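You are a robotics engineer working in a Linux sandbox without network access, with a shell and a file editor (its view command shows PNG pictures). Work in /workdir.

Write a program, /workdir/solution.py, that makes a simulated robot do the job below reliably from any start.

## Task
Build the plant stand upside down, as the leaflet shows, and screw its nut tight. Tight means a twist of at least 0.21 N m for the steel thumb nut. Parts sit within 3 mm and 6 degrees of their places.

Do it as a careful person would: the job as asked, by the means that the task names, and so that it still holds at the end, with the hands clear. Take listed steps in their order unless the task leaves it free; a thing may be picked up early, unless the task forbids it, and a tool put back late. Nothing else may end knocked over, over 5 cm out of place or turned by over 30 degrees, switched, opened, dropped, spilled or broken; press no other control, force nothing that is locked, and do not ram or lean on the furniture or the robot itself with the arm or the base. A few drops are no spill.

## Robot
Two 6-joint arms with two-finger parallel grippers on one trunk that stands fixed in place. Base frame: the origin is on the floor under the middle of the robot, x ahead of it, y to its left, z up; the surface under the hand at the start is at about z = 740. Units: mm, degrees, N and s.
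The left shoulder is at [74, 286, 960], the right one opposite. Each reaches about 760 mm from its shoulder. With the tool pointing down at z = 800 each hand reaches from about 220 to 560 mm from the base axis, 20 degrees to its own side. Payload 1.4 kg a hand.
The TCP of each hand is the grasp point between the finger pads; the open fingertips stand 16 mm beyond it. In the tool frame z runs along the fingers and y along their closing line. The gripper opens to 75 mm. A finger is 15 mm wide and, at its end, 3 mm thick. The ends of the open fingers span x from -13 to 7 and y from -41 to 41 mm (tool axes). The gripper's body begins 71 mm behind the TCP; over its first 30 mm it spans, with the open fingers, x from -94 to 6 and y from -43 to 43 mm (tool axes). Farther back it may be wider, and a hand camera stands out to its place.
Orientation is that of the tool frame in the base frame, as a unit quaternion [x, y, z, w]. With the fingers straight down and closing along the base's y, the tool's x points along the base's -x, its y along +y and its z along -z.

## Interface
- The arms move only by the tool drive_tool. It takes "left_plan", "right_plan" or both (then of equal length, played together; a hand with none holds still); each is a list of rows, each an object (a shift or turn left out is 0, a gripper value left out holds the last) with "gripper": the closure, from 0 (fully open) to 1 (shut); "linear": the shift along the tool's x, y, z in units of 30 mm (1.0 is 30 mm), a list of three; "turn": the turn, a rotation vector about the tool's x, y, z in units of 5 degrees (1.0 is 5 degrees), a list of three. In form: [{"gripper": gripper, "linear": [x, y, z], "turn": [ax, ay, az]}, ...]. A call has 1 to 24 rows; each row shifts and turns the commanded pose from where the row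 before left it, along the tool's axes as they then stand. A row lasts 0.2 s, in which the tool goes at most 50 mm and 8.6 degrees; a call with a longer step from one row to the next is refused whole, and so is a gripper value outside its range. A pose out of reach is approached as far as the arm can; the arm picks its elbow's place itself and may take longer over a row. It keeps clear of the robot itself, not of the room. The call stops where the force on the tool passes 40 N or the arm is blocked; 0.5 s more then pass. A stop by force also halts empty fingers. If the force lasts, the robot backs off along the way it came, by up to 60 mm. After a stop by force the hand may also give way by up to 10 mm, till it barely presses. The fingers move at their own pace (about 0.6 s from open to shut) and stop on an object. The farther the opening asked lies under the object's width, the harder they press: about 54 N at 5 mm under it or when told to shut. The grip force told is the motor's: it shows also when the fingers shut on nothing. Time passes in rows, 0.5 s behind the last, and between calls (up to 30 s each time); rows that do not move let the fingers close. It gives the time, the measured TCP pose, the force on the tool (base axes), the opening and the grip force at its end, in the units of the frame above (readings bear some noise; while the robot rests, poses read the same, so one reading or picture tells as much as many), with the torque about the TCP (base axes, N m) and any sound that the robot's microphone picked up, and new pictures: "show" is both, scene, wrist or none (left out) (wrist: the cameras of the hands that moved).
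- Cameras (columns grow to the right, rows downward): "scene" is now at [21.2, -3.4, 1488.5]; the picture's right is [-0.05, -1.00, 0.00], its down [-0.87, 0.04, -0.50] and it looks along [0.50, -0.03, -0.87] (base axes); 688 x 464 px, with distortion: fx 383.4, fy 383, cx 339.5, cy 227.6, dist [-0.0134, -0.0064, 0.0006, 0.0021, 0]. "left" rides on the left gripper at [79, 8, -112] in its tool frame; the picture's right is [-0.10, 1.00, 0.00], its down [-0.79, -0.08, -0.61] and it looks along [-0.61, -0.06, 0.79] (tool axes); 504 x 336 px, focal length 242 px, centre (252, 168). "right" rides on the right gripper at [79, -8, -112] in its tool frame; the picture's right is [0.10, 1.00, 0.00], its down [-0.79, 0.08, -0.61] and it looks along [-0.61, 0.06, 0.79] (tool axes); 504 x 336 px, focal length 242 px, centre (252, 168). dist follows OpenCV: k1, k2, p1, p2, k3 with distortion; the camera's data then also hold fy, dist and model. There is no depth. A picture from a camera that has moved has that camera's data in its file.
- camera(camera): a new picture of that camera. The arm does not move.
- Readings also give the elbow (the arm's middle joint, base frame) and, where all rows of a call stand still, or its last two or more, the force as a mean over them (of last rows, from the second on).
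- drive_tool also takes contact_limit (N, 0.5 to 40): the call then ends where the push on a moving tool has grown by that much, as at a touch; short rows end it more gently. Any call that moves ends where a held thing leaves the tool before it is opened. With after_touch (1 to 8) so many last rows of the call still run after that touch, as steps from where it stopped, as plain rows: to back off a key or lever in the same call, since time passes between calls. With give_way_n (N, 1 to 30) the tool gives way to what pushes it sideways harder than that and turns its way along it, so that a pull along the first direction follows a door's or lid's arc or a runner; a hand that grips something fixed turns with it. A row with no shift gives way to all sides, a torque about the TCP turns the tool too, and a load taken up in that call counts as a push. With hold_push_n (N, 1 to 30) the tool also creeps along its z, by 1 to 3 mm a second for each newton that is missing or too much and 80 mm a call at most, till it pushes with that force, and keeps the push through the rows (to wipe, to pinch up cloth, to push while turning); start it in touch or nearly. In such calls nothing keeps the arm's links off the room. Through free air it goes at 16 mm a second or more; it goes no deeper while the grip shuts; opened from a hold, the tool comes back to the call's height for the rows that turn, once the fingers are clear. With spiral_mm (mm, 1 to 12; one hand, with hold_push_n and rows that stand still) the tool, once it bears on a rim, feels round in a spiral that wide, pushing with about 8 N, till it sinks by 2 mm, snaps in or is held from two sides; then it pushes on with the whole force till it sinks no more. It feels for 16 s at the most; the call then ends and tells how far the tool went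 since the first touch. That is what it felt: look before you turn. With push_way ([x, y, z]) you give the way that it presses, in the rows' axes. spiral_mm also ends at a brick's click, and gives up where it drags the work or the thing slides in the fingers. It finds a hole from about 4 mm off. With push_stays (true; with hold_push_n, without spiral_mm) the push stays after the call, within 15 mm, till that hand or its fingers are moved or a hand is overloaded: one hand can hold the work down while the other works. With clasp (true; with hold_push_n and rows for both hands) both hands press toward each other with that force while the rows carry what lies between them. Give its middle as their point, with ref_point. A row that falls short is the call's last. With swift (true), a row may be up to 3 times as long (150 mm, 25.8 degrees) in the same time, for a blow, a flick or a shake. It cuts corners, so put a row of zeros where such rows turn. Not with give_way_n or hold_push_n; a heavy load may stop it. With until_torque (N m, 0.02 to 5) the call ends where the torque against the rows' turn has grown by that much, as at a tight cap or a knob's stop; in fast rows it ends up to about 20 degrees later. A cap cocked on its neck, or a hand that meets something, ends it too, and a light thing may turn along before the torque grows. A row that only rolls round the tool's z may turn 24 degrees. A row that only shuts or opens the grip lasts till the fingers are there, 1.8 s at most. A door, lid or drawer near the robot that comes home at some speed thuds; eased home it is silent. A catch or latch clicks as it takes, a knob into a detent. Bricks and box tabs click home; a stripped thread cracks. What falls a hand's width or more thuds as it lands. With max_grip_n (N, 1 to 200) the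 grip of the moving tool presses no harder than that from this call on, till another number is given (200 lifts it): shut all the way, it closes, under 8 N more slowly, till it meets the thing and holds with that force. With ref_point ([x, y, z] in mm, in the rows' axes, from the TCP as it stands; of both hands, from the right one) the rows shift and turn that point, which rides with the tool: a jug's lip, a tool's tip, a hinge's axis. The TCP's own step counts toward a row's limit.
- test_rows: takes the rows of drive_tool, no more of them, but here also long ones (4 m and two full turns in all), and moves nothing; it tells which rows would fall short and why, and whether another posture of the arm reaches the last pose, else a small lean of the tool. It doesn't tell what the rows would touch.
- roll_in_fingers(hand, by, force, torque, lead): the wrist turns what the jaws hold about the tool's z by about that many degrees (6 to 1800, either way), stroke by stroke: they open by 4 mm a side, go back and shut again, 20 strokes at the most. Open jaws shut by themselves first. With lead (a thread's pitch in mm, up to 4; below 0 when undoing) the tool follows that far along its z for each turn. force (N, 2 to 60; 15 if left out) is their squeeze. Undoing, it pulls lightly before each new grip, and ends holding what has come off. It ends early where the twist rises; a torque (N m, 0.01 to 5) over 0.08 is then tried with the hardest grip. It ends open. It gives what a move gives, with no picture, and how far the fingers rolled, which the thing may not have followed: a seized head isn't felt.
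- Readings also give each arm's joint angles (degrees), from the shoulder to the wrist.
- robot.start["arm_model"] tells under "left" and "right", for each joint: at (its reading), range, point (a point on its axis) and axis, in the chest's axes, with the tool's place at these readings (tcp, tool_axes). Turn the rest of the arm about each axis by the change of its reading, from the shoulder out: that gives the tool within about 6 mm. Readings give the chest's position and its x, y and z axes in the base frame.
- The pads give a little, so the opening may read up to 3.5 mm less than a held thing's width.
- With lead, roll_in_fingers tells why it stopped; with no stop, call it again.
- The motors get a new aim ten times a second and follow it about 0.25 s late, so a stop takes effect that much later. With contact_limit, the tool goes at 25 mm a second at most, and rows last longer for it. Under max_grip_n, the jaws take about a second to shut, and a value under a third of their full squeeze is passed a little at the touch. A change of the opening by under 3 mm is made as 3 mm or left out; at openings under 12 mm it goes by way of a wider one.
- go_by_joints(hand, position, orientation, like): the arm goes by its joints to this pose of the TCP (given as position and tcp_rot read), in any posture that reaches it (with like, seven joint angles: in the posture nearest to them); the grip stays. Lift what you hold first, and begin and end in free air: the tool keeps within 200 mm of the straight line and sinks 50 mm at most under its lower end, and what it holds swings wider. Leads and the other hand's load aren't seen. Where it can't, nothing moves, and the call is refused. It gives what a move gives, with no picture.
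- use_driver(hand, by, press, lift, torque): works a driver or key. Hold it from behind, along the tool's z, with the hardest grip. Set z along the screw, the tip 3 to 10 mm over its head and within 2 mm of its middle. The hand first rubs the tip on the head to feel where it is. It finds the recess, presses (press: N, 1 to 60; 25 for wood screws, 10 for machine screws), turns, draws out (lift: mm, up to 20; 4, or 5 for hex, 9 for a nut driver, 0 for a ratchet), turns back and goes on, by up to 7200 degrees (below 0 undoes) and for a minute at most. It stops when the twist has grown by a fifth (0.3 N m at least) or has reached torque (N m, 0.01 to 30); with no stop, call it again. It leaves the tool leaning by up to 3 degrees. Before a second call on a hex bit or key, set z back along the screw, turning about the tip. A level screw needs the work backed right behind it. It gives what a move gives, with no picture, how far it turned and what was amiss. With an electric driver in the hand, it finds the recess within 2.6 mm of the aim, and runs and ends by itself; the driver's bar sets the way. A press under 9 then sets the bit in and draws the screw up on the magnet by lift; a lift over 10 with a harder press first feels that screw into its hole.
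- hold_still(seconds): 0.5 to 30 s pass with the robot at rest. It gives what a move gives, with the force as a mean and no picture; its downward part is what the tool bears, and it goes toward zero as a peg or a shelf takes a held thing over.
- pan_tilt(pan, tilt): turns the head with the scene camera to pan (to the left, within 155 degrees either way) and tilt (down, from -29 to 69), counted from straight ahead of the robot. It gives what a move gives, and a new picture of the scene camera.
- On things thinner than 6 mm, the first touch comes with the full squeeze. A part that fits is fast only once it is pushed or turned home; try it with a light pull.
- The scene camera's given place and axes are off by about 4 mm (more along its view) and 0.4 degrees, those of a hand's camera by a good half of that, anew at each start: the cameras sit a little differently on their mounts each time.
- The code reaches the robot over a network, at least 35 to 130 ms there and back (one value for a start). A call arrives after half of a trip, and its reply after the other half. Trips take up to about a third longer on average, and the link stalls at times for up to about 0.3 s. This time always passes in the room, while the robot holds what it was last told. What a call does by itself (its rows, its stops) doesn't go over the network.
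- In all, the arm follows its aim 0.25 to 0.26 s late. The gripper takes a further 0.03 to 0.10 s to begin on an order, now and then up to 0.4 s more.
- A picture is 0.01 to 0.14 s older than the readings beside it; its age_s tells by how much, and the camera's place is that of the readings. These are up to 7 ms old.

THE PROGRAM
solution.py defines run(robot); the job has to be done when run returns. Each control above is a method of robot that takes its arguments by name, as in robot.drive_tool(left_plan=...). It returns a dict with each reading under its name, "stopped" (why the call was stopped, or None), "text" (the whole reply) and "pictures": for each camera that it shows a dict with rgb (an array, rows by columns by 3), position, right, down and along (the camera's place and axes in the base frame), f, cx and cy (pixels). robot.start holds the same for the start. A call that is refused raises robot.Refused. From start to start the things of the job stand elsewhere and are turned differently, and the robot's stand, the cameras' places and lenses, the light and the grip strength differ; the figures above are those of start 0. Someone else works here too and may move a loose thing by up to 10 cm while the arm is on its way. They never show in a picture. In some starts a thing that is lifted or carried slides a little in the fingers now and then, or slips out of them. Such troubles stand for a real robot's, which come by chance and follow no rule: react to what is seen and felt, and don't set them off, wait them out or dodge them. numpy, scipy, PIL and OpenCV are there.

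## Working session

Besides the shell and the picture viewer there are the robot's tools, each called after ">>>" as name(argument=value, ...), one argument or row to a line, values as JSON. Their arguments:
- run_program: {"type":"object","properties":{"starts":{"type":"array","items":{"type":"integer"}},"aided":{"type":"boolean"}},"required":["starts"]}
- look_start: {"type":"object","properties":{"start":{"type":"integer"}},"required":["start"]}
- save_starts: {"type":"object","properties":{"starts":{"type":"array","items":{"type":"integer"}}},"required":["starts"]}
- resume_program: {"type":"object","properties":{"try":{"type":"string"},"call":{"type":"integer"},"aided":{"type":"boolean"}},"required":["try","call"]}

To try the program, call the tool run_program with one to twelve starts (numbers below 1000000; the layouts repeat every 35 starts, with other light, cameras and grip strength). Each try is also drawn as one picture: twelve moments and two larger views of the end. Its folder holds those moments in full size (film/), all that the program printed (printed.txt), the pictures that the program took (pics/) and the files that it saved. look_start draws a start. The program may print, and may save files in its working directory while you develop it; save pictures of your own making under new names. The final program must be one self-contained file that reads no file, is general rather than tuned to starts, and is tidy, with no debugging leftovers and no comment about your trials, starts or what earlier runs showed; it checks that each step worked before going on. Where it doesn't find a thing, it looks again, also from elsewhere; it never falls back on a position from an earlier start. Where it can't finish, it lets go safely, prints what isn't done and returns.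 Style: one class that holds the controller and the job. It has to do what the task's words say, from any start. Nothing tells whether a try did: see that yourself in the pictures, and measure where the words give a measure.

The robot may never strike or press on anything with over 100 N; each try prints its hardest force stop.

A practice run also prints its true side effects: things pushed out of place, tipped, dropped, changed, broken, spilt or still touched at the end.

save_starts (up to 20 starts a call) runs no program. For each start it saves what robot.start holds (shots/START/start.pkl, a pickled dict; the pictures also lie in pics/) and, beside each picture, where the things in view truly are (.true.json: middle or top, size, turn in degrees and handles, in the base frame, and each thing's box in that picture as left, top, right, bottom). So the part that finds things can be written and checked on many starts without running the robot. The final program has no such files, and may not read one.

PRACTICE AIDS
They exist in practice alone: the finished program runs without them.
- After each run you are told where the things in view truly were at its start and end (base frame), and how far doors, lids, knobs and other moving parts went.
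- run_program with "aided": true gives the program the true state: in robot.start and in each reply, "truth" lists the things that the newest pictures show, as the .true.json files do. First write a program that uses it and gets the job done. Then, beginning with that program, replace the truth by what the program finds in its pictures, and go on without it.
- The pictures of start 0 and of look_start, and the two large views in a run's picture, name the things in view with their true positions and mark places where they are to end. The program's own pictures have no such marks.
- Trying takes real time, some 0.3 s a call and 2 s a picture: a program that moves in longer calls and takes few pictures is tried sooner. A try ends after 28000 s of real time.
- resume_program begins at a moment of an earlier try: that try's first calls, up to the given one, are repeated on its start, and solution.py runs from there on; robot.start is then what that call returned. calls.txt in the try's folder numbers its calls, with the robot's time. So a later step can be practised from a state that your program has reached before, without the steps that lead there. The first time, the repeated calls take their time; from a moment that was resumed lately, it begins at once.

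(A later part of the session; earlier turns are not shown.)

```bash
cd /workdir; cat p/40_state.py p/50_seeing.py
```

```text
# ---------------------------------------------------------------- the robot at work

# What the readings may be off by: joint offsets, sag, play and wander in degrees; bases and mounts as twists.
ARM_ERRORS = {
    'offset': np.diag(np.square([1, 1.5, 1.5, 3, 3, 3])),
    'sag': np.diag(np.square([0, 1, 1, 1, 0, 0])),
    'play': np.diag(np.square([0.03, 0, 0, 0, 0.05, 0.05])),
    'wander': np.diag(np.square([0.07, 0.05, 0.07, 0.12, 0.12, 0.12])),
    'base': spread(8, 0.8),
    'mount': spread((1.5, 1.5, 3), 0.25),
}
BOARD_HEIGHT = 752.0


class StandBuilder:
    """Knows where the hands and the parts are, moves the arms, and builds the stand."""

    def __init__(self, robot):
        self.robot = robot
        self.reply = robot.start
        self.rng = np.random.default_rng(0)
        priors = {(hand, error): prior for hand in SIDE for error, prior in ARM_ERRORS.items()}
        priors['scene', 'mount'] = spread((3, 3, 6), 0.4)
        priors.update({name: np.zeros((6, 6)) for name in ['board', *HOLDERS, *PARTS]})
        self.slot = {key: slice(6 * i, 6 * i + 6) for i, key in enumerate(priors)}
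        self.errors = np.zeros(6 * len(priors))
        self.covariance = np.zeros((len(self.errors), len(self.errors)))
        for key, prior in priors.items():
            self.covariance[self.slot[key], self.slot[key]] = prior
        self.parent, self.local = {}, {}
        self.seen, self.missed = set(), set()
        self.board_colour = {}
        self.head = camera_reading(robot.start['pictures']['scene'])
        self.aim = {hand: tool_reading(self.reply, hand) for hand in SIDE}
        self.joints = {hand: joints_for(hand, self.aim[hand]) for hand in SIDE}
        self.wanted = dict(self.joints)
        self.slack = {hand: np.zeros(6) for hand in SIDE}
        self.way = {hand: np.zeros(6) for hand in SIDE}
        self.trim = {hand: np.zeros(6) for hand in SIDE}
        self.closure = {hand: 0.0 for hand in SIDE}
        self.width = {hand: 0.0 for hand in SIDE}
        self.finger_looks = {hand: 0 for hand in SIDE}
        self.unreached = {hand: [] for hand in SIDE}
        self.fitted = []

    # ------------------------------------------------------------ where things are

    def error(self, owner, what):
        return self.errors[self.slot[owner, what]]

    def base(self, hand):
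        """Carries the arm's frames from where its joints put them to where they truly are."""
        return shoulder(hand) @ motion(self.error(hand, 'base')) @ inv(shoulder(hand))

    def joint_error(self, hand, q):
        return self.error(hand, 'offset') + self.error(hand, 'wander') + self.error(hand, 'sag') * levers(hand, q)

    def true_joints(self, hand):
        q = self.joints[hand]
        return q + self.joint_error(hand, q) - (JOINT_PLAY + self.error(hand, 'play')) * self.slack[hand]

    def joints_to(self, hand, T):
        """The joint readings at which the tool truly stands at T."""
        q = joints_for(hand, inv(self.base(hand)) @ T)
        return q - self.joint_error(hand, q - self.joint_error(hand, q))

    def pose(self, name):
        """The true pose of a hand's tool or of a thing."""
        if name in SIDE:
            return self.base(name) @ links(name, self.true_joints(name))[6]
        return np.eye(4) if name is None else self.pose(self.parent[name]) @ self.local[name]

    def eye(self, camera):
        """The true pose of a camera."""
        read = self.pose(camera) @ MOUNT[camera] if camera in SIDE else self.head
        return read @ motion(self.error(camera, 'mount'))

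    def slopes(self, name):
        """How the filter's unknowns move a hand or a thing, as a twist in base axes."""
        result = np.zeros((6, len(self.errors)))
        if name in SIDE:
            joint = adjoint(self.base(name)) @ screws(name, self.true_joints(name))
            for what, part in (('offset', joint), ('wander', joint), ('play', -joint * self.slack[name]),
                               ('sag', joint * levers(name, self.joints[name])), ('base', adjoint(shoulder(name)))):
                result[:, self.slot[name, what]] = part
        elif name is not None:
            result = self.slopes(self.parent[name])
            result[:, self.slot[name]] += adjoint(self.pose(name))
        return result

    def eye_slopes(self, camera):
        result = self.slopes(camera if camera in SIDE else None)
        result[:, self.slot[camera, 'mount']] += adjoint(self.eye(camera))
        return result

    def relative_slopes(self, name, other_slopes):
        return adjoint(inv(self.pose(name))) @ (self.slopes(name) - other_slopes)

    def fuse(self, slopes, information, vector):
        """Takes in a measurement of the twist slopes @ unknowns."""
        shared = self.covariance @ slopes.T
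        gain = shared @ inv(np.eye(6) + information @ slopes @ shared)
        step = gain @ vector
        self.covariance -= gain @ information @ shared.T
        self.covariance = (self.covariance + self.covariance.T) / 2
        for name in self.local:
            self.local[name] = self.local[name] @ motion(step[self.slot[name]])
            step[self.slot[name]] = 0
        self.errors += step

    def put(self, name, parent, local, covariance):
        """Starts anew with a thing at a pose on its parent. The covariance is along the parent's axes."""
        self.parent[name], self.local[name] = parent, local
        at = self.slot[name]
        self.covariance[at, :] = self.covariance[:, at] = 0
        self.covariance[at, at] = turned(local, covariance)
        self.missed.discard(name)

    def attach(self, name, parent):
        """Lets a thing ride with another parent from where it is now."""
        change = np.eye(len(self.errors))
        change[self.slot[name]] = self.relative_slopes(name, self.slopes(parent))
        self.covariance = change @ self.covariance @ change.T
        self.local[name] = inv(self.pose(parent)) @ self.pose(name)
        self.parent[name] = parent

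    def leeway(self, name, mm, degrees, about=None):
        """The covariance of a thing moving by this much, along and about the axes of a pose (upright at itself)."""
        T = self.pose(name)
        carry = adjoint(inv(T) @ (shift(*T[:3, 3]) if about is None else about))
        return carry @ spread(mm, degrees) @ carry.T

    def loosen(self, name, mm, degrees, about=None):
        self.covariance[self.slot[name], self.slot[name]] += self.leeway(name, mm, degrees, about)

    def constrain(self, name, other, wanted, mm, degrees):
        """Takes in that a thing or a tool stands at a pose on another, within a spread along its own axes."""
        information = inv(spread(mm, degrees))
        miss = twist(inv(self.pose(name)) @ self.pose(other) @ wanted)
        self.fuse(self.relative_slopes(name, self.slopes(other)), information, information @ miss)

    def riders(self, carrier):
        """A hand or a thing, followed by all that rides on it."""
        return [carrier] + [rider for name in self.parent if self.parent[name] == carrier for rider in self.riders(name)]

    def held(self, hand):
        return next((name for name in self.parent if self.parent[name] == hand), None)

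    def opening(self, hand):
        return self.reply[hand + '_finger_gap']

    def solids(self, names):
        return [solid for name in names for solid in moved_solids(self.pose(name), SOLIDS[kind_of(name)])]

    def arm_solids(self, hand, q=None):
        """An arm with its hand, without the fingers: as it stands, or at other joint readings."""
        true = self.true_joints(hand) if q is None else q + self.joint_error(hand, q)
        frames = self.base(hand) @ np.array(links(hand, true))
        solids = [moved_solids(frames[i], [solid])[0] for i, solid in enumerate(ARM_SOLIDS)]
        return solids + moved_solids(frames[6], [PALM, MOTOR, STALK, lens_solid(hand)])

    def load(self, hand):
        """The weight of what a hand carries, and where its middle is in the tool's axes."""
        names = self.riders(hand)[1:]
        if not names:
            return 0.0, np.zeros(3)
        weights = [WEIGHT[kind_of(name)] for name in names]
        middles = [apply(inv(self.pose(hand)) @ self.pose(name), MIDDLE[kind_of(name)]) for name in names]
        return sum(weights), np.average(middles, 0, weights)

    # ------------------------------------------------------------ seeing

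    def snap(self, camera):
        return self.note(camera, self.robot.camera(camera=camera)['pictures'][camera])

    def note(self, camera, picture):
        """Takes over the readings that come with a picture."""
        if camera in SIDE:
            self.joints[camera] = joints_for(camera, camera_reading(picture) @ inv(MOUNT[camera]))
        else:
            self.head = camera_reading(picture)
        return {**picture, 'camera': camera}

    def robot_faces(self, camera):
        """The triangles of the robot that can stand in a camera's way."""
        faces = [] if camera in SIDE else [faces_of(TRUNK[:1])]
        for hand in SIDE:
            faces.append(apply(self.pose(hand), fingers_mesh(self.opening(hand), FINGER_BULK)['faces']))
            faces.append(faces_of(moved_solids(self.pose(hand), [PALM]) if hand == camera else self.arm_solids(hand)))
        return np.concatenate(faces)

    def screen(self, picture, leave_out):
        """The triangles of everything but some things, in a camera's axes."""
        if 'robot' not in picture:
            picture['robot'] = apply(inv(self.eye(picture['camera'])), self.robot_faces(picture['camera']))
        view = inv(self.eye(picture['camera']))
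        faces = np.concatenate([picture['robot']] + [apply(view @ self.pose(other), MESH[kind_of(other)]['faces'])
                                                     for other in self.local if other not in [*leave_out, 'board']])
        return faces[faces[..., 2].min(1) > 5]

    def fit(self, picture, name, leeway=0):
        """Fits a thing's outline near where it is expected."""
        slopes = self.relative_slopes(name, self.eye_slopes(picture['camera']))
        return fit_outline(picture, MESH[kind_of(name)], inv(self.eye(picture['camera'])) @ self.pose(name),
                           slopes @ self.covariance @ slopes.T + leeway, self.screen(picture, [name]), self.rng,
                           6 if name == 'board' else 2.5)

    def mishap(self, name):
        """How far a part may have slid or been pushed without notice."""
        parent = self.parent[name]
        if parent in SIDE:
            return self.leeway(name, (3, 0.3, 3.5), (0.8, 7, 0.8), self.pose(parent))
        if parent == 'board':
            return self.leeway(name, (5, 5, 0.2), (0.3, 0.3, 5))
        return self.leeway(name, (1.5, 1.5, 4), (1.5, 1.5, 2))

    def slid(self, picture, name, expected):
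        """Tries ways in which a held part may have slid. If one fits clearly better, the part is taken to sit so."""
        tool, before = self.pose(self.parent[name]), self.local[name]
        downward = unit(-tool[2, :3] * [1, 0, 1])
        best = (1.15 * evidence(expected) + 4, before)
        for mm, angle in zip(*grid([0, 6, 12, 18, 24], [0, -12, 12])):
            self.local[name] = shift(*mm * downward) @ shift(z=8) @ ry(angle) @ shift(z=-8) @ before
            fit = self.fit(picture, name, self.mishap(name))
            if evidence(fit) > best[0] and fit['support'] > 0.55:
                best = (evidence(fit), inv(tool) @ self.eye(picture['camera']) @ fit['pose'])
        self.local[name] = best[1]
        if best[1] is not before:
            self.covariance[self.slot[name], self.slot[name]] += self.mishap(name)
        return best[1] is not before

    def measure(self, picture, name):
        """Takes in what a picture shows of a thing, or notes that it is not where it should show."""
        fit = self.fit(picture, name)
        if self.parent[name] in SIDE and self.slid(picture, name, fit):
            fit = self.fit(picture, name)
        if fit is None or fit['length'] < 12:
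            return
        if name in PARTS and fit['length'] > 40 and (fit['support'] < 0.55 or fit['surprise'] > 25):
            wider = self.fit(picture, name, self.mishap(name))
            if wider and wider['support'] > max(0.52, fit['support'] + (0.1 if fit['surprise'] < 25 else -0.02)):
                self.covariance[self.slot[name], self.slot[name]] += self.mishap(name)
                fit = wider
        if fit['support'] > 0.42 and fit['surprise'] < 40:
            self.fuse(self.relative_slopes(name, self.eye_slopes(picture['camera'])), fit['information'], fit['vector'])
            self.seen.add(name)
            self.missed.discard(name)
        elif fit['length'] > 30:
            self.missed.add(name)

    def measure_fingers(self, picture):
        """The open fingers show how the hand's camera sits on its mount."""
        hand = picture['camera']
        mount = MOUNT[hand] @ motion(self.error(hand, 'mount'))
        slopes = np.zeros((6, len(self.errors)))
        slopes[:, self.slot[hand, 'mount']] = -adjoint(mount)
        fit = fit_outline(picture, fingers_mesh(self.opening(hand), FINGER), inv(mount),
                          slopes @ self.covariance @ slopes.T, apply(inv(mount), faces_of([PALM])), self.rng)
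        if fit and fit['support'] > 0.55:
            self.fuse(slopes, fit['information'] / 6, fit['vector'] / 6)
            self.finger_looks[hand] += 1

    def orient(self, picture):
        """Finds roughly where a hand's camera points while that is too unsure to fit things one by one."""
        camera = picture['camera']
        slopes = self.relative_slopes('board', self.eye_slopes(camera))
        covariance = slopes @ self.covariance @ slopes.T
        if np.degrees(np.sqrt(np.trace(covariance[3:, 3:]))) < 1.0:
            return True
        things = self.riders('board')
        scene = join(*[placed(inv(self.pose('board')) @ self.pose(name), MESH[kind_of(name)]) for name in things])
        view = inv(self.eye(camera))
        robot = apply(view, self.robot_faces(camera))
        fit = fit_outline(halved(picture), scene, view @ self.pose('board'), covariance,
                          robot[robot[..., 2].min(1) > 5], self.rng, 3)
        if fit is None or fit['length'] < 80 or fit['support'] < 0.45:
            return False
        self.fuse(slopes, fit['information'] / 40, fit['vector'] / 40)
        return True

    def take_in(self, picture, leave_out=()):
        """Measures everything that a picture shows: first what is fixed, then the rest by size."""
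        camera = picture['camera']
        self.seen = set()
        if camera in SIDE:
            if self.finger_looks[camera] < 3 and self.opening(camera) > 70 and not self.held(camera):
                self.measure_fingers(picture)
            if not self.orient(picture):
                return picture
        for name in ['board', *HOLDERS, *PARTS]:
            if name in self.local and name not in leave_out:
                self.measure(picture, name)
        return picture

    def look(self, camera, leave_out=()):
        return self.take_in(self.snap(camera), leave_out)

    def find_board(self, picture):
        """Finds the green board in a picture of the scene camera, by sliding its shape over a top view."""
        cell = 8
        x, y = np.meshgrid(np.arange(-500, 1100, cell), np.arange(-1100, 1100, cell), indexing='ij')
        points = apply(inv(self.eye('scene')), np.stack([x, y, np.full(x.shape, BOARD_HEIGHT)], -1))
        pixels = project(picture, points)
        shown = in_picture(picture, pixels) & (points[..., 2] > 100)
        red = sample(colour_features(picture['rgb'])[..., 0], pixels * shown[..., None])
        green = np.float32(ramp(red - np.median(red[shown]), -0.05, -0.15) - 0.3) * shown
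        u, v = np.meshgrid(*[np.arange(-60, 61) * cell] * 2, indexing='ij')
        best = (0, None)
        for yaw in np.arange(-90, 90, 1.5):
            beyond = (np.abs(apply(rz(-yaw), np.stack([u, v, 0 * u], -1))[..., :2]) - [160, 400]).max(-1)
            score = cv2.matchTemplate(green, np.float32((beyond < 0) * 2.0 - (beyond < 35)), cv2.TM_CCORR)
            i, j = np.unravel_index(score.argmax(), score.shape)
            if score[i, j] > best[0]:
                best = (score[i, j], shift(x[i + 60, j + 60], y[i + 60, j + 60], BOARD_HEIGHT) @ rz(yaw))
        if best[0] < 500:
            return False
        self.put('board', None, best[1], spread((8, 12, 1.5), (0.1, 0.1, 1.2)))
        self.seen = set()
        self.measure(picture, 'board')
        for name, local in HOLDERS.items():
            self.put(name, 'board', local, spread((2, 2, 0.2), (0.1, 0.1, 0.4)))
        for leg in LEGS:
            self.put(leg, 'rack', IN_RACK[leg], spread((0.8, 0.4, 0.5), (0.4, 0.8, 0.5)))
        return 'board' in self.seen

    def balance(self, picture):
        """The board's colour in a picture, against which the other colours are judged."""
        x, y = grid(np.arange(-150, 151, 12), np.arange(-390, 391, 12))
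        points = apply(inv(self.eye(picture['camera'])) @ self.pose('board'), np.c_[x, y, 0 * x])
        points = points[(points[:, 2] > 20) & in_picture(picture, project(picture, points))]
        points = points[~hidden(points, self.screen(picture, []))]
        if len(points) > 40 or picture['camera'] not in self.board_colour:
            colours = sample(colour_features(picture['rgb']), project(picture, points))
            greenest = colours[np.argsort(colours[:, 0])[:len(colours) * 2 // 3]]
            self.board_colour[picture['camera']] = np.median(greenest, 0) if len(greenest) else np.zeros(3)
        return self.board_colour[picture['camera']]

    def candidates(self, picture, name):
        """Resting poses on the board whose silhouettes cover patches of a part's colour, with how well they do."""
        kind, camera = kind_of(name), picture['camera']
        eye = inv(self.pose('board')) @ self.eye(camera)
        others = [other for other in self.local if other not in [*self.riders(name), 'board', *self.missed]]
        solids = self.solids(others) + [solid for hand in SIDE if hand != camera for solid in self.arm_solids(hand)]
        for hand in SIDE:
            solids += moved_solids(self.pose(hand), [PALM, *finger_solids(self.opening(hand))])
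        free = 1 - cv2.dilate(cover(picture, moved_solids(inv(self.eye(camera)), solids)), np.ones((3, 3)))
        scale = picture['f'] / (1.15 * eye[2, 3])
        tint = np.float32(tint_map(kind, picture, self.balance(picture), scale) * free)
        picture, tint, free = padded(picture, 80), np.pad(tint, 80), np.pad(free, 80)
        size = scale * {'top': 170, 'cleat': 50, 'pillar': 45, 'leg': 30, 'plate': 55, 'nut': 26}[kind]
        patches = cv2.GaussianBlur(tint, (0, 0), size / 4)
        rows, columns = np.nonzero((patches == cv2.dilate(patches, np.ones((int(size), int(size))))) & (patches > 0.25))

        def ground(pixel, height):
            direction = eye[:3, :3] @ ray(picture, pixel)
            return eye[:3, 3] + direction * (height - eye[2, 3]) / min(direction[2], -0.01)

        spots = [np.array([u, v], float) for _, u, v in sorted(zip(-patches[rows, columns], columns, rows))]
        places = np.array([ground(spot, MIDDLE[kind][2]) for spot in spots]).reshape(-1, 3)
        on_table = (distance(places, BACKDROP) > 0) & (np.abs(places[:, :2]) < [320, 680]).all(1)
        spots = np.array(spots)[on_table][:12 if kind == 'nut' else 5]
        found = []
        for spot in spots:
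            for rest, period in RESTS[kind]:
                middle = apply(rest, MIDDLE[kind])
                tries = []
                for yaw in np.arange(0, max(period, 1), 12):
                    local = shift(*ground(spot, middle[2])[:2]) @ rz(yaw) @ shift(*-middle[:2]) @ rest
                    mask = cover(picture, moved_solids(inv(eye) @ local, SOLIDS[kind]))
                    score, offset = overlap(mask, tint, free, int(size * 0.7) + 2)
                    tries.append((score, shift(*(ground(spot + offset, middle[2]) - ground(spot, middle[2]))) @ local))
                found += sorted(tries, key=lambda item: -item[0])[:2]
        found = [item for item in found if item[0] > 0.2 and distance(apply(item[1], SKIN[kind]), BACKDROP).min() > -20]
        found = [(score, way) for score, flat in sorted(found, key=lambda item: -item[0])[:6]
                 for way in supported(kind, flat, eye[:3, 3])]
        if self.parent.get(name) == 'board':
            mask = cover(picture, moved_solids(inv(eye) @ self.local[name], SOLIDS[kind]))
            found.append((overlap(mask, tint, free, 6)[0], (self.local[name], 2, 1.5)))
        return [item for item in found if item[0] > max(0.2, max(score for score, _ in found) - 0.25)]

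    def spun(self, picture, mesh, spins, local, screen):
        """A part with a round silhouette, turned about its own axis so that its pins or slots lie on edges."""
        view = inv(self.eye(picture['camera'])) @ self.pose('board')

        def score(spin):
            line = outline(picture, mesh, view @ local @ rz(spin), screen)
            if not len(line['weight']):
                return 0
            offsets, strengths, _ = edges_near(picture, line, 2, 2)
            return line['weight'] @ ((sharpness(strengths) * np.exp(-offsets ** 2 / 2)).max(1) - 0.35)

        return local @ rz(max(spins, key=score))

    def find(self, picture, name):
        """Searches a whole picture for a loose part. If it shows, the part's place starts anew from there."""
        kind = kind_of(name)
        view = inv(self.eye(picture['camera'])) @ self.pose('board')
        riders = self.riders(name)
        screen = self.screen(picture, [*riders, *self.missed])
        mesh = join(MESH[kind], *[placed(inv(self.pose(name)) @ self.pose(other), MESH[kind_of(other)])
                                  for other in riders[1:]])
        period = 360 if set(riders[1:]) & set(LEGS) else SPIN.get(kind, 0)
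        best = (0, None, None)
        for region, (local, height, lean) in self.candidates(picture, name):
            covariance = turned(inv(level(local)), spread((7 if kind == 'cleat' else 4, 4, height), (lean, lean, 7)))
            fit = fit_outline(picture, mesh, view @ local, turned(local, covariance), screen, self.rng)
            if fit and period:
                local = self.spun(picture, mesh, np.arange(0, period, 4), inv(view) @ fit['pose'], screen)
                covariance += turned(inv(local), spread(0, (0, 0, 4)))
                fit = fit_outline(picture, mesh, view @ local, turned(local, covariance), screen, self.rng)
            if fit and fit['length'] > 12 and fit['support'] > 0.42:
                score = region + 1.5 * fit['support'] - 0.3 * (tilt(local) > 50 and kind in ('cleat', 'plate', 'nut'))
                best = max(best, (score, inv(view) @ fit['pose'], covariance), key=lambda item: item[0])
        if best[0] < 1.15:
            return False
        self.put(name, 'board', *best[1:])
        for other in riders:
            self.measure(picture, other)
        return name in self.seen
```

```bash
cd /workdir; cat p/60_moving.py p/70_planning.py
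```

```text
    # ------------------------------------------------------------ moving

    def drive(self, hand, path, free=True, push=0.0, twisting=0.0, **limits):
        """Leads an arm through joint readings, a row each. False if it was stopped.

        The aims lead by what the joints' friction and the load need, and by what it takes to push a held
        part down (N) and to twist it (N m). In free air, what the arm falls short by is added to later aims.
        """
        weight, middle = self.load(hand)
        point = self.local[self.held(hand)][:3, 3] if self.held(hand) else np.zeros(3)
        steps = list(zip(path, np.broadcast_to(push, len(path)), np.broadcast_to(twisting, len(path))))
        for first in range(0, len(steps), 24):
            rows, travel = [], np.zeros(6)
            for q, force, torque in steps[first:first + 24]:
                travel += np.abs(q - self.wanted[hand])
                self.way[hand] = np.clip(self.way[hand] + (q - self.wanted[hand]) / 0.15, -1, 1)
                lead = self.trim[hand] + self.way[hand] * (JOINT_DRAG + JOINT_PLAY)
                lead += bend(hand, q, middle, weight * UP) + bend(hand, q, point, -force * UP, torque * UP)
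                for part in between(self.aim[hand], links(hand, q + lead)[6], 48, 8.4):
                    step = twist(inv(self.aim[hand]) @ part)
                    rows.append({'linear': list(step[:3] / 30), 'turn': list(np.degrees(step[3:]) / 5),
                                 'gripper': self.closure[hand]})
                    self.aim[hand] = part
                self.wanted[hand] = q
            if not self.send(hand, rows, travel, **limits):
                return False
        if free:
            short = self.wanted[hand] + self.way[hand] * JOINT_PLAY - self.joints[hand]
            self.trim[hand] = np.clip(self.trim[hand] + 0.35 * short, -1.5, 1.5)
        return True

    def send(self, hand, rows, travel, **limits):
        """Runs rows and takes over the readings. False if the arm was stopped or fell short."""
        for first in range(0, len(rows), 24):
            self.reply = self.robot.drive_tool(**{hand + '_plan': rows[first:first + 24]}, **limits)
            halted = bool(self.reply['stopped']) or 'out of reach' in self.reply['text']
            if halted:
                break
        self.read(hand, travel)
        if halted:
            self.aim[hand], self.wanted[hand] = tool_reading(self.reply, hand), self.joints[hand]
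        return not halted

    def read(self, hand, travel):
        """Follows the play in an arm's joints, and lets its unexplained errors wander, as it has moved."""
        q = joints_for(hand, tool_reading(self.reply, hand))
        moved = q - self.joints[hand]
        self.slack[hand] = np.where(travel > 1.5, self.way[hand], np.clip(self.slack[hand] + moved / 0.13, -1, 1))
        self.joints[hand] = q
        keep, at = np.exp(-0.04 - np.linalg.norm(travel) / 40), self.slot[hand, 'wander']
        self.errors[at] *= keep
        self.covariance[at, :] *= keep
        self.covariance[:, at] *= keep
        self.covariance[at, at] += (1 - keep ** 2) * ARM_ERRORS['wander']

    def goal(self, hand):
        """Where the tool was last meant to be."""
        q = self.wanted[hand]
        return self.base(hand) @ links(hand, q + self.joint_error(hand, q))[6]

    def follow(self, hand, poses, **limits):
        return self.drive(hand, self.joints_to(hand, np.asarray(poses)), **limits)

    def line(self, hand, T, mm=12, degrees=4, **limits):
        """Moves the tool straight to a pose, by at most so much a row."""
        return self.follow(hand, between(self.goal(hand), T, mm, degrees), **limits)

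    def settle(self, hand, T, tolerance, point=(0, 0, 0), tries=4):
        """Nudges the tool till a point that rides with it is within a tolerance of where it is at T."""
        for _ in range(tries):
            miss = apply(T, point) - apply(self.pose(hand), point)
            if np.linalg.norm(miss * [1, 1, 0.6]) < tolerance and angle_of(inv(T) @ self.pose(hand)) < 0.8:
                return True
            if not self.line(hand, T):
                break
        return False

    def grip(self, hand, opening, **limits):
        """Opens or shuts the fingers where the hand is. Gives the opening that they reach."""
        self.closure[hand] = float(np.clip(1 - opening / FULL_OPENING, 0, 1))
        self.send(hand, [{'gripper': self.closure[hand]}] * 3, np.zeros(6), **limits)
        return self.opening(hand)

    # ------------------------------------------------------------ keeping clear

    def obstacles(self, hand, leave_out=(), other_arm=True):
        things = [name for name in self.local if name not in [*leave_out, *self.riders(hand)]]
        solids = self.solids(things) + moved_solids(self.pose('board'), [TABLE, *BACKDROP]) + TRUNK
        other = OTHER[hand]
        if other_arm:
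            solids += self.arm_room(other)
        return solids

    def arm_room(self, hand, tools=()):
        """The room that an arm takes up where it stands, and at tool poses that it is going to."""
        solids = self.arm_solids(hand) + moved_solids(self.pose(hand), finger_solids(self.opening(hand)))
        for T in tools:
            solids += self.arm_solids(hand, self.joints_to(hand, T)) + moved_solids(T, finger_solids(self.opening(hand)))
        return [(pose, half + 10, rounding + 10) for pose, half, rounding in solids]

    def make_room(self, hand, tools):
        """Parks the other hand if it is near tool poses that this one is going to."""
        points = np.r_[hand_skin(hand, FULL_OPENING), self.carried(hand)]
        if self.clearance(hand, self.joints_to(hand, np.array(tools)), points, self.arm_room(OTHER[hand])).min() < 14:
            self.park(OTHER[hand])

    def carried(self, carrier):
        """Points all over a thing, or over what a hand holds, and over all that rides on it, in its axes."""
        points = [apply(inv(self.pose(carrier)) @ self.pose(name), SKIN[kind_of(name)])
                  for name in self.riders(carrier) if name not in SIDE]
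        return np.concatenate(points + [np.zeros((0, 3))])

    def clearance(self, hand, q, points, solids):
        """For each row of joint readings: how far the arm, and points that ride with its tool, are from solids."""
        frames = self.base(hand) @ np.array(links(hand, q + self.joint_error(hand, q)))
        result = distance(apply(frames[6], points).reshape(-1, 3), solids, 40).reshape(len(q), -1).min(1)
        result = np.minimum(result, body_room(hand, q) - 3)
        balls = np.concatenate([apply(frames[link], centres) for link, _, centres in ARM_BALLS], 1)
        radii = np.concatenate([[radius] * len(centres) for _, radius, centres in ARM_BALLS])
        return np.minimum(result, (distance(balls.reshape(-1, 3), solids, 90).reshape(len(q), -1) - radii).min(1))

    def doubt(self, hand):
        """How unsure the tool's place over the board is, in mm."""
        slopes = self.relative_slopes(hand, self.slopes('board'))[:3]
        return np.sqrt(np.trace(slopes @ self.covariance @ slopes.T))

    def route(self, hand, goal):
        """Joint readings from here to a goal, between which the arm and its load keep clear. None if none."""
        start, solids = self.wanted[hand], self.obstacles(hand)
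        points = np.r_[hand_skin(hand, self.opening(hand)), self.carried(hand),
                       self.carried(hand)[::2] - 10 * self.pose(hand)[2, :3]]
        ends = np.array([start, goal])
        tools = self.base(hand) @ links(hand, ends + self.joint_error(hand, ends))[6]
        margin, at_ends = min(12 + 1.5 * self.doubt(hand), 38), self.clearance(hand, ends, points, solids)
        lifted = np.array([shift(z=up) @ T @ shift(z=-back) for T in tools
                           for up, back in ((50, 0), (110, 0), (190, 0), (30, 50), (90, 70), (170, 90))])
        share = self.rng.uniform(size=(50, 1))
        scattered = start + (goal - start) * share + self.rng.normal([0, -18, 5, 0, 0, 0], [14, 14, 20, 22, 14, 14], (50, 6))
        stops = np.r_[self.joints_to(hand, lifted), scattered]
        stops = stops[joint_room(stops) > 3]
        nodes = np.r_[ends, stops[self.clearance(hand, stops, points, solids) > margin]]
        length = np.linalg.norm((nodes[:, None] - nodes) * [8, 8, 6, 4, 3, 2], axis=2)

        def open_between(a, b):
            q = np.linspace(nodes[a], nodes[b], int(length[a, b] / 14) + 3)
            marks = apply(links(hand, q)[6], [(0, 0, 0), (80, 0, -110)])[:, None]
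            away = np.linalg.norm(marks - apply(links(hand, ends)[6], [(0, 0, 0), (80, 0, -110)]), axis=3).max(2)
            needed = np.minimum(margin, (at_ends - 1.5 + 0.12 * away).min(1))
            return all((self.clearance(hand, q[part], points, solids) > needed[part]).all()
                       for part in (slice(2, None, 4), slice(None)))

        queue, before = [(0, 0, 0, 0)], {}
        for _ in range(400):
            if not queue or 1 in before:
                break
            _, cost, node, origin = heapq.heappop(queue)
            if node not in before and (node == 0 or open_between(origin, node)):
                before[node] = origin
                for other in set(range(len(nodes))) - set(before):
                    so_far = cost + length[node, other] + 40
                    heapq.heappush(queue, (so_far + 1.5 * length[other, 1], so_far, other, node))
        if 1 not in before:
            return None
        chain = [1]
        while chain[-1]:
            chain.append(before[chain[-1]])
        return nodes[chain[::-1]]

    def travel(self, hand, T):
        """Takes the tool to a pose through free air. False if there is no way or the arm was stopped."""
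        route = self.route(hand, self.joints_to(hand, T))
        if route is None:
            return False
        path = []
        for a, b in zip(route, route[1:]):
            tools = links(hand, np.linspace(a, b, 21))[6]
            steps = inv(tools[:-1]) @ tools[1:]
            rows = 20 * max(np.linalg.norm(steps[:, :3, 3], axis=1).max() / (34 if self.held(hand) else 44),
                            angle_of(steps).max() / 7.8)
            speed = np.r_[0.4, np.ones(max(int(np.ceil(rows - 0.95)), 0)), 0.4, 0.15]
            path += list(a + (b - a) * (np.cumsum(speed) / speed.sum())[:, None])
        return self.drive(hand, path)

    def reach(self, hand, T):
        """Travels to a pose, if need be after parking the other hand."""
        return self.travel(hand, T) or (self.holding(hand) is not False and self.park(OTHER[hand]) and self.travel(hand, T))

    def park(self, hand):
        """Takes a hand up and aside, out of the scene camera's view of the board."""
        middle = self.pose('board')[:3, 3]
        bearing = np.clip(np.degrees(np.arctan2(middle[1], middle[0])), -50, 50) / 2 + 47 * SIDE[hand]
        T = shoulder(hand) @ rz(bearing) @ shift(270, 0, 50) @ DOWN
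        return np.linalg.norm((self.pose(hand) - T)[:3, 3]) < 40 or self.travel(hand, T)

    def go_and_see(self, hand, targets, ranges, heights, cost, keep_off=()):
        """Takes a hand's camera to where it has a free view of points. False if it finds no such place."""
        return any(self.travel(hand, T) for T in self.viewpoints(hand, targets, ranges, heights, cost, keep_off)[:3])

    def viewpoints(self, hand, targets, ranges, heights, cost, keep_off):
        """Tool poses for a view of points, at given ranges and heights in degrees: the cheapest first."""
        middle = targets.mean(0)
        bearing, height, reach, roll = grid(np.arange(0, 360, 15), heights, ranges, np.arange(-150, 151, 30))
        sights = shift(*middle) @ rz(bearing) @ ry(90 + height) @ shift(z=-reach)
        tools = sights @ rz(90 + roll) @ rx(-19) @ inv(MOUNT[hand])
        q = self.joints_to(hand, tools)
        costs = np.abs(q - self.wanted[hand]) @ [1, 1, 0.7, 0.5, 0.5, 0.4] / 100 + (reach - min(ranges)) / 60
        costs += ramp(joint_room(q), 18, 5) + cost(sights[:, :3, 2]) + np.abs(roll) / 300
        order = np.argsort(costs)
        order = order[joint_room(q[order]) > 5][:900]
        solids, points = self.obstacles(hand) + list(keep_off), hand_skin(hand, self.opening(hand))
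        screen = np.concatenate([apply(self.pose(name), MESH[kind_of(name)]['faces']) for name in self.local]
                                + [faces_of(TRUNK[:1] + self.arm_solids(OTHER[hand])),
                                   apply(self.pose(OTHER[hand]),
                                         fingers_mesh(self.opening(OTHER[hand]), FINGER_BULK)['faces'])])
        found = []
        for first in range(0, len(order), 30):
            some = order[first:first + 30]
            if len(found) > 2 and costs[some[0]] > found[2][0]:
                break
            for i in some[self.clearance(hand, q[some], points, solids) > min(18 + 1.5 * self.doubt(hand), 39)]:
                view = inv(tools[i] @ MOUNT[hand])
                faces = apply(view, screen)
                covered = hidden(apply(view, targets), faces[faces[..., 2].min(1) > 5], 30).mean()
                found = sorted(found + [(costs[i] + 4 * covered, i)])
        return [tools[i] for _, i in found]

    # ------------------------------------------------------------ choosing grasps and places

    def strain(self, hand, tools):
        """What it costs to pass through the tool poses along the last axis but two: more near the joints' ends."""
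        q = self.joints_to(hand, tools)
        room, elbow = joint_room(q).min(-1), q[..., 2].min(-1)
        return np.where(room > 3, 2.5 * ramp(room, 16, 3) ** 2 + 2 * ramp(elbow, 75, 30) ** 2, np.inf)

    def cramp(self, hand, tools, opening, solids, with_arm=True):
        """What it costs to have the hand at these poses: more near solids."""
        points = hand_skin(hand, opening)
        tips, rest = points[points[:, 2] > -5], points[points[:, 2] <= -5]
        if distance(apply(tools, tips).reshape(-1, 3), solids, 5).min() < 0.3:
            return np.inf
        if with_arm:
            room = self.clearance(hand, self.joints_to(hand, tools), rest, solids).min()
        else:
            room = distance(apply(tools, rest).reshape(-1, 3), solids, 12).min()
        return 2 * ramp(room, 12, 3) ** 2 if room > 3 else np.inf

    def free_seats(self, name):
        """The poses on its parent that a part may still take."""
        _, seats, _ = SEATS[kind_of(name)]
        taken = [self.local[leg][:3, 3] for leg in LEGS if leg in self.fitted and name in LEGS]
        return np.array([seat for seat in seats if all(np.linalg.norm(seat[:3, 3] - at) > 15 for at in taken)])

    def ways_in(self, name, seats=None):
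        """For given seats, or else all free ones: poses of a part from above the stand down to that seat."""
        parent, _, depth = SEATS[kind_of(name)]
        lifts = shift(z=np.linspace(depth + 15, 0, 4))
        return self.pose(parent) @ lifts @ (self.free_seats(name) if seats is None else seats)[:, None]

    def choose(self, name, ways, hands=tuple(SIDE), limit=np.inf, known=None):
        """The best way to take a part and lead it along one of several ways, each a row of its poses.

        Gives the cost, hand, grasp, width and number of the way, or None if nothing is cheaper than the limit.
        Calls that differ only by the stand's place may share what is known about cramped grasps.
        """
        kind = kind_of(name)
        riders = self.riders(name)
        stand = [] if kind == 'top' else [other for other in self.riders('top') if other not in riders]
        known = {} if known is None else known
        best = None
        for hand in hands:
            holding = self.held(hand) == name
            grasps, widths, costs = GRASPS[kind]
            if holding:
                grasps, widths, costs = inv(self.local[name])[None], [self.opening(hand)], np.zeros(1)
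            at = self.pose(name) @ grasps
            picks = np.stack([backed_off(at, 45), backed_off(at, 20), at, shift(z=50 * (kind != 'top')) @ at], 1)
            if hand not in known:
                known[hand] = (costs if holding else costs + self.strain(hand, picks) + self.mistrust(hand, at),
                               np.full(len(grasps), 0.0 if holding else np.nan), np.full((len(grasps), len(ways)), np.nan))
            costs, at_pick, at_stand = known[hand]
            usable = np.flatnonzero(costs + np.nan_to_num(at_pick) + np.nan_to_num(at_stand).min(1) < limit)
            tools = ways[None] @ grasps[usable, None, None]
            totals = costs[usable, None] + self.strain(hand, tools)
            around = self.obstacles(hand, riders + stand, False)
            for flat in np.argsort(totals, None)[:600]:
                i, way = np.unravel_index(flat, totals.shape)
                cost, grasp, width = totals[i, way], usable[i], widths[usable[i]]
                if cost >= limit:
                    break
                passed = np.r_[tools[i, way], backed_off(tools[i, way, -1:], 30)]
                if np.isnan(at_stand[grasp, way]) and at_pick[grasp] != np.inf:
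                    at_stand[grasp, way] = self.cramp(hand, passed, width + 12, self.solids(stand), False)
                if np.isnan(at_pick[grasp]) and cost + at_stand[grasp, way] < limit:
                    at_pick[grasp] = self.cramp(hand, picks[grasp, :3], opening_for(kind, width),
                                                around + self.solids(riders + stand))
                cost += at_stand[grasp, way] + at_pick[grasp]
                if cost < limit:
                    cost += self.cramp(hand, passed, width + 12, around)
                if cost < limit:
                    limit, best = cost, (cost, hand, grasps[grasp], width, way)
        return best

    def mistrust(self, hand, tools):
        """What it costs to go near the tool poses that a hand has failed to reach."""
        result = np.zeros(len(tools))
        for T in self.unreached[hand]:
            apart = inv(T) @ tools
            result += 2 * np.exp(-np.linalg.norm(apart[:, :3, 3], axis=1) / 30 - angle_of(apart) / 20)
        return result

    def spots(self, name, cost):
        """Free places on the board for a part, each with what it costs: the cheapest first, well apart."""
        x, y = grid(np.arange(-130, 131, 10.0), np.arange(-370, 371, 10.0))
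        board = self.pose('board')
        places = apply(board, np.c_[x, y, 0 * x])
        radius = np.linalg.norm((self.carried(name) - MIDDLE[kind_of(name)] * [1, 1, 0])[:, :2], axis=1).max()
        solids = self.solids(set(self.local) - {'board', *self.riders(name), *self.riders('left'), *self.riders('right')})
        room = np.min([distance(places + z * UP, solids + TRUNK, 250) for z in (3, 100, 150)], 0) - radius
        inside = np.minimum(160 - np.abs(x), 400 - np.abs(y))
        costs = cost(places) + 1.5 * ramp(room, 60, 10) ** 2 + ramp(inside, 90, 50) ** 2
        chosen = []
        for i in np.argsort(costs):
            if room[i] > 10 and inside[i] >= 55 and all(np.linalg.norm(places[i] - place) > 45 for _, place in chosen):
                chosen.append((costs[i], places[i]))
        return chosen

    def choose_stand_move(self, name, limit):
        """Where to carry the stand so that a part can be fitted at a cost under a limit. None if nowhere."""
        local, now = self.local['top'], self.pose('top')

        def cost(places):
            reach = {hand: np.linalg.norm((places - shoulder(hand)[:3, 3])[:, :2], axis=1) for hand in SIDE}
            return (ramp(reach['right'], 400, 560) * 3) ** 2 / 2 + ramp(reach['left'], 430, 650) * 1.5 + (
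                ramp(np.minimum(*reach.values()), 340, 240) * 2 + np.linalg.norm(places - now[:3, 3], axis=1) / 400)

        best, known = None, {}
        stay = (cost(now[None, :3, 3])[0], now[:3, 3])
        for place_cost, place in [stay] + self.spots('top', cost)[:5]:
            for spin in sorted(np.arange(-165, 181, 15), key=abs):
                extra = 0.5 * place_cost + abs(spin) / 400
                if extra >= limit:
                    break
                target = shift(*(place - now[:3, 3])) @ now @ rz(spin)
                self.local['top'] = inv(self.pose('board')) @ target
                fitting = self.choose(name, self.ways_in(name), limit=limit - extra, known=known)
                self.local['top'] = local
                way = self.stand_way(target) if fitting else None
                if way is not None:
                    carrying = self.choose('top', way[None, ::max(len(way) // 4, 1)], limit=3 * (limit - extra - fitting[0]))
                    if carrying:
                        limit, best = extra + fitting[0] + carrying[0] / 3, target
        return best

    def stand_way(self, target):
        """Poses of the stand on its way to a target, low over the board. None if something is in the way."""
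        now = self.pose('top')
        solids = self.solids(set(self.local) - {'board', *self.riders('top'), *self.riders('left'), *self.riders('right')})
        for lift in (7, 30):
            way = shift(z=lift) @ np.r_[now[None], between(now, target, 20, 6)]
            room = distance(apply(way, self.carried('top')).reshape(-1, 3), solids + TRUNK, 10).reshape(len(way), -1).min(1)
            if room.min() > min(8, room[0] - 1):
                return way
        return None
```

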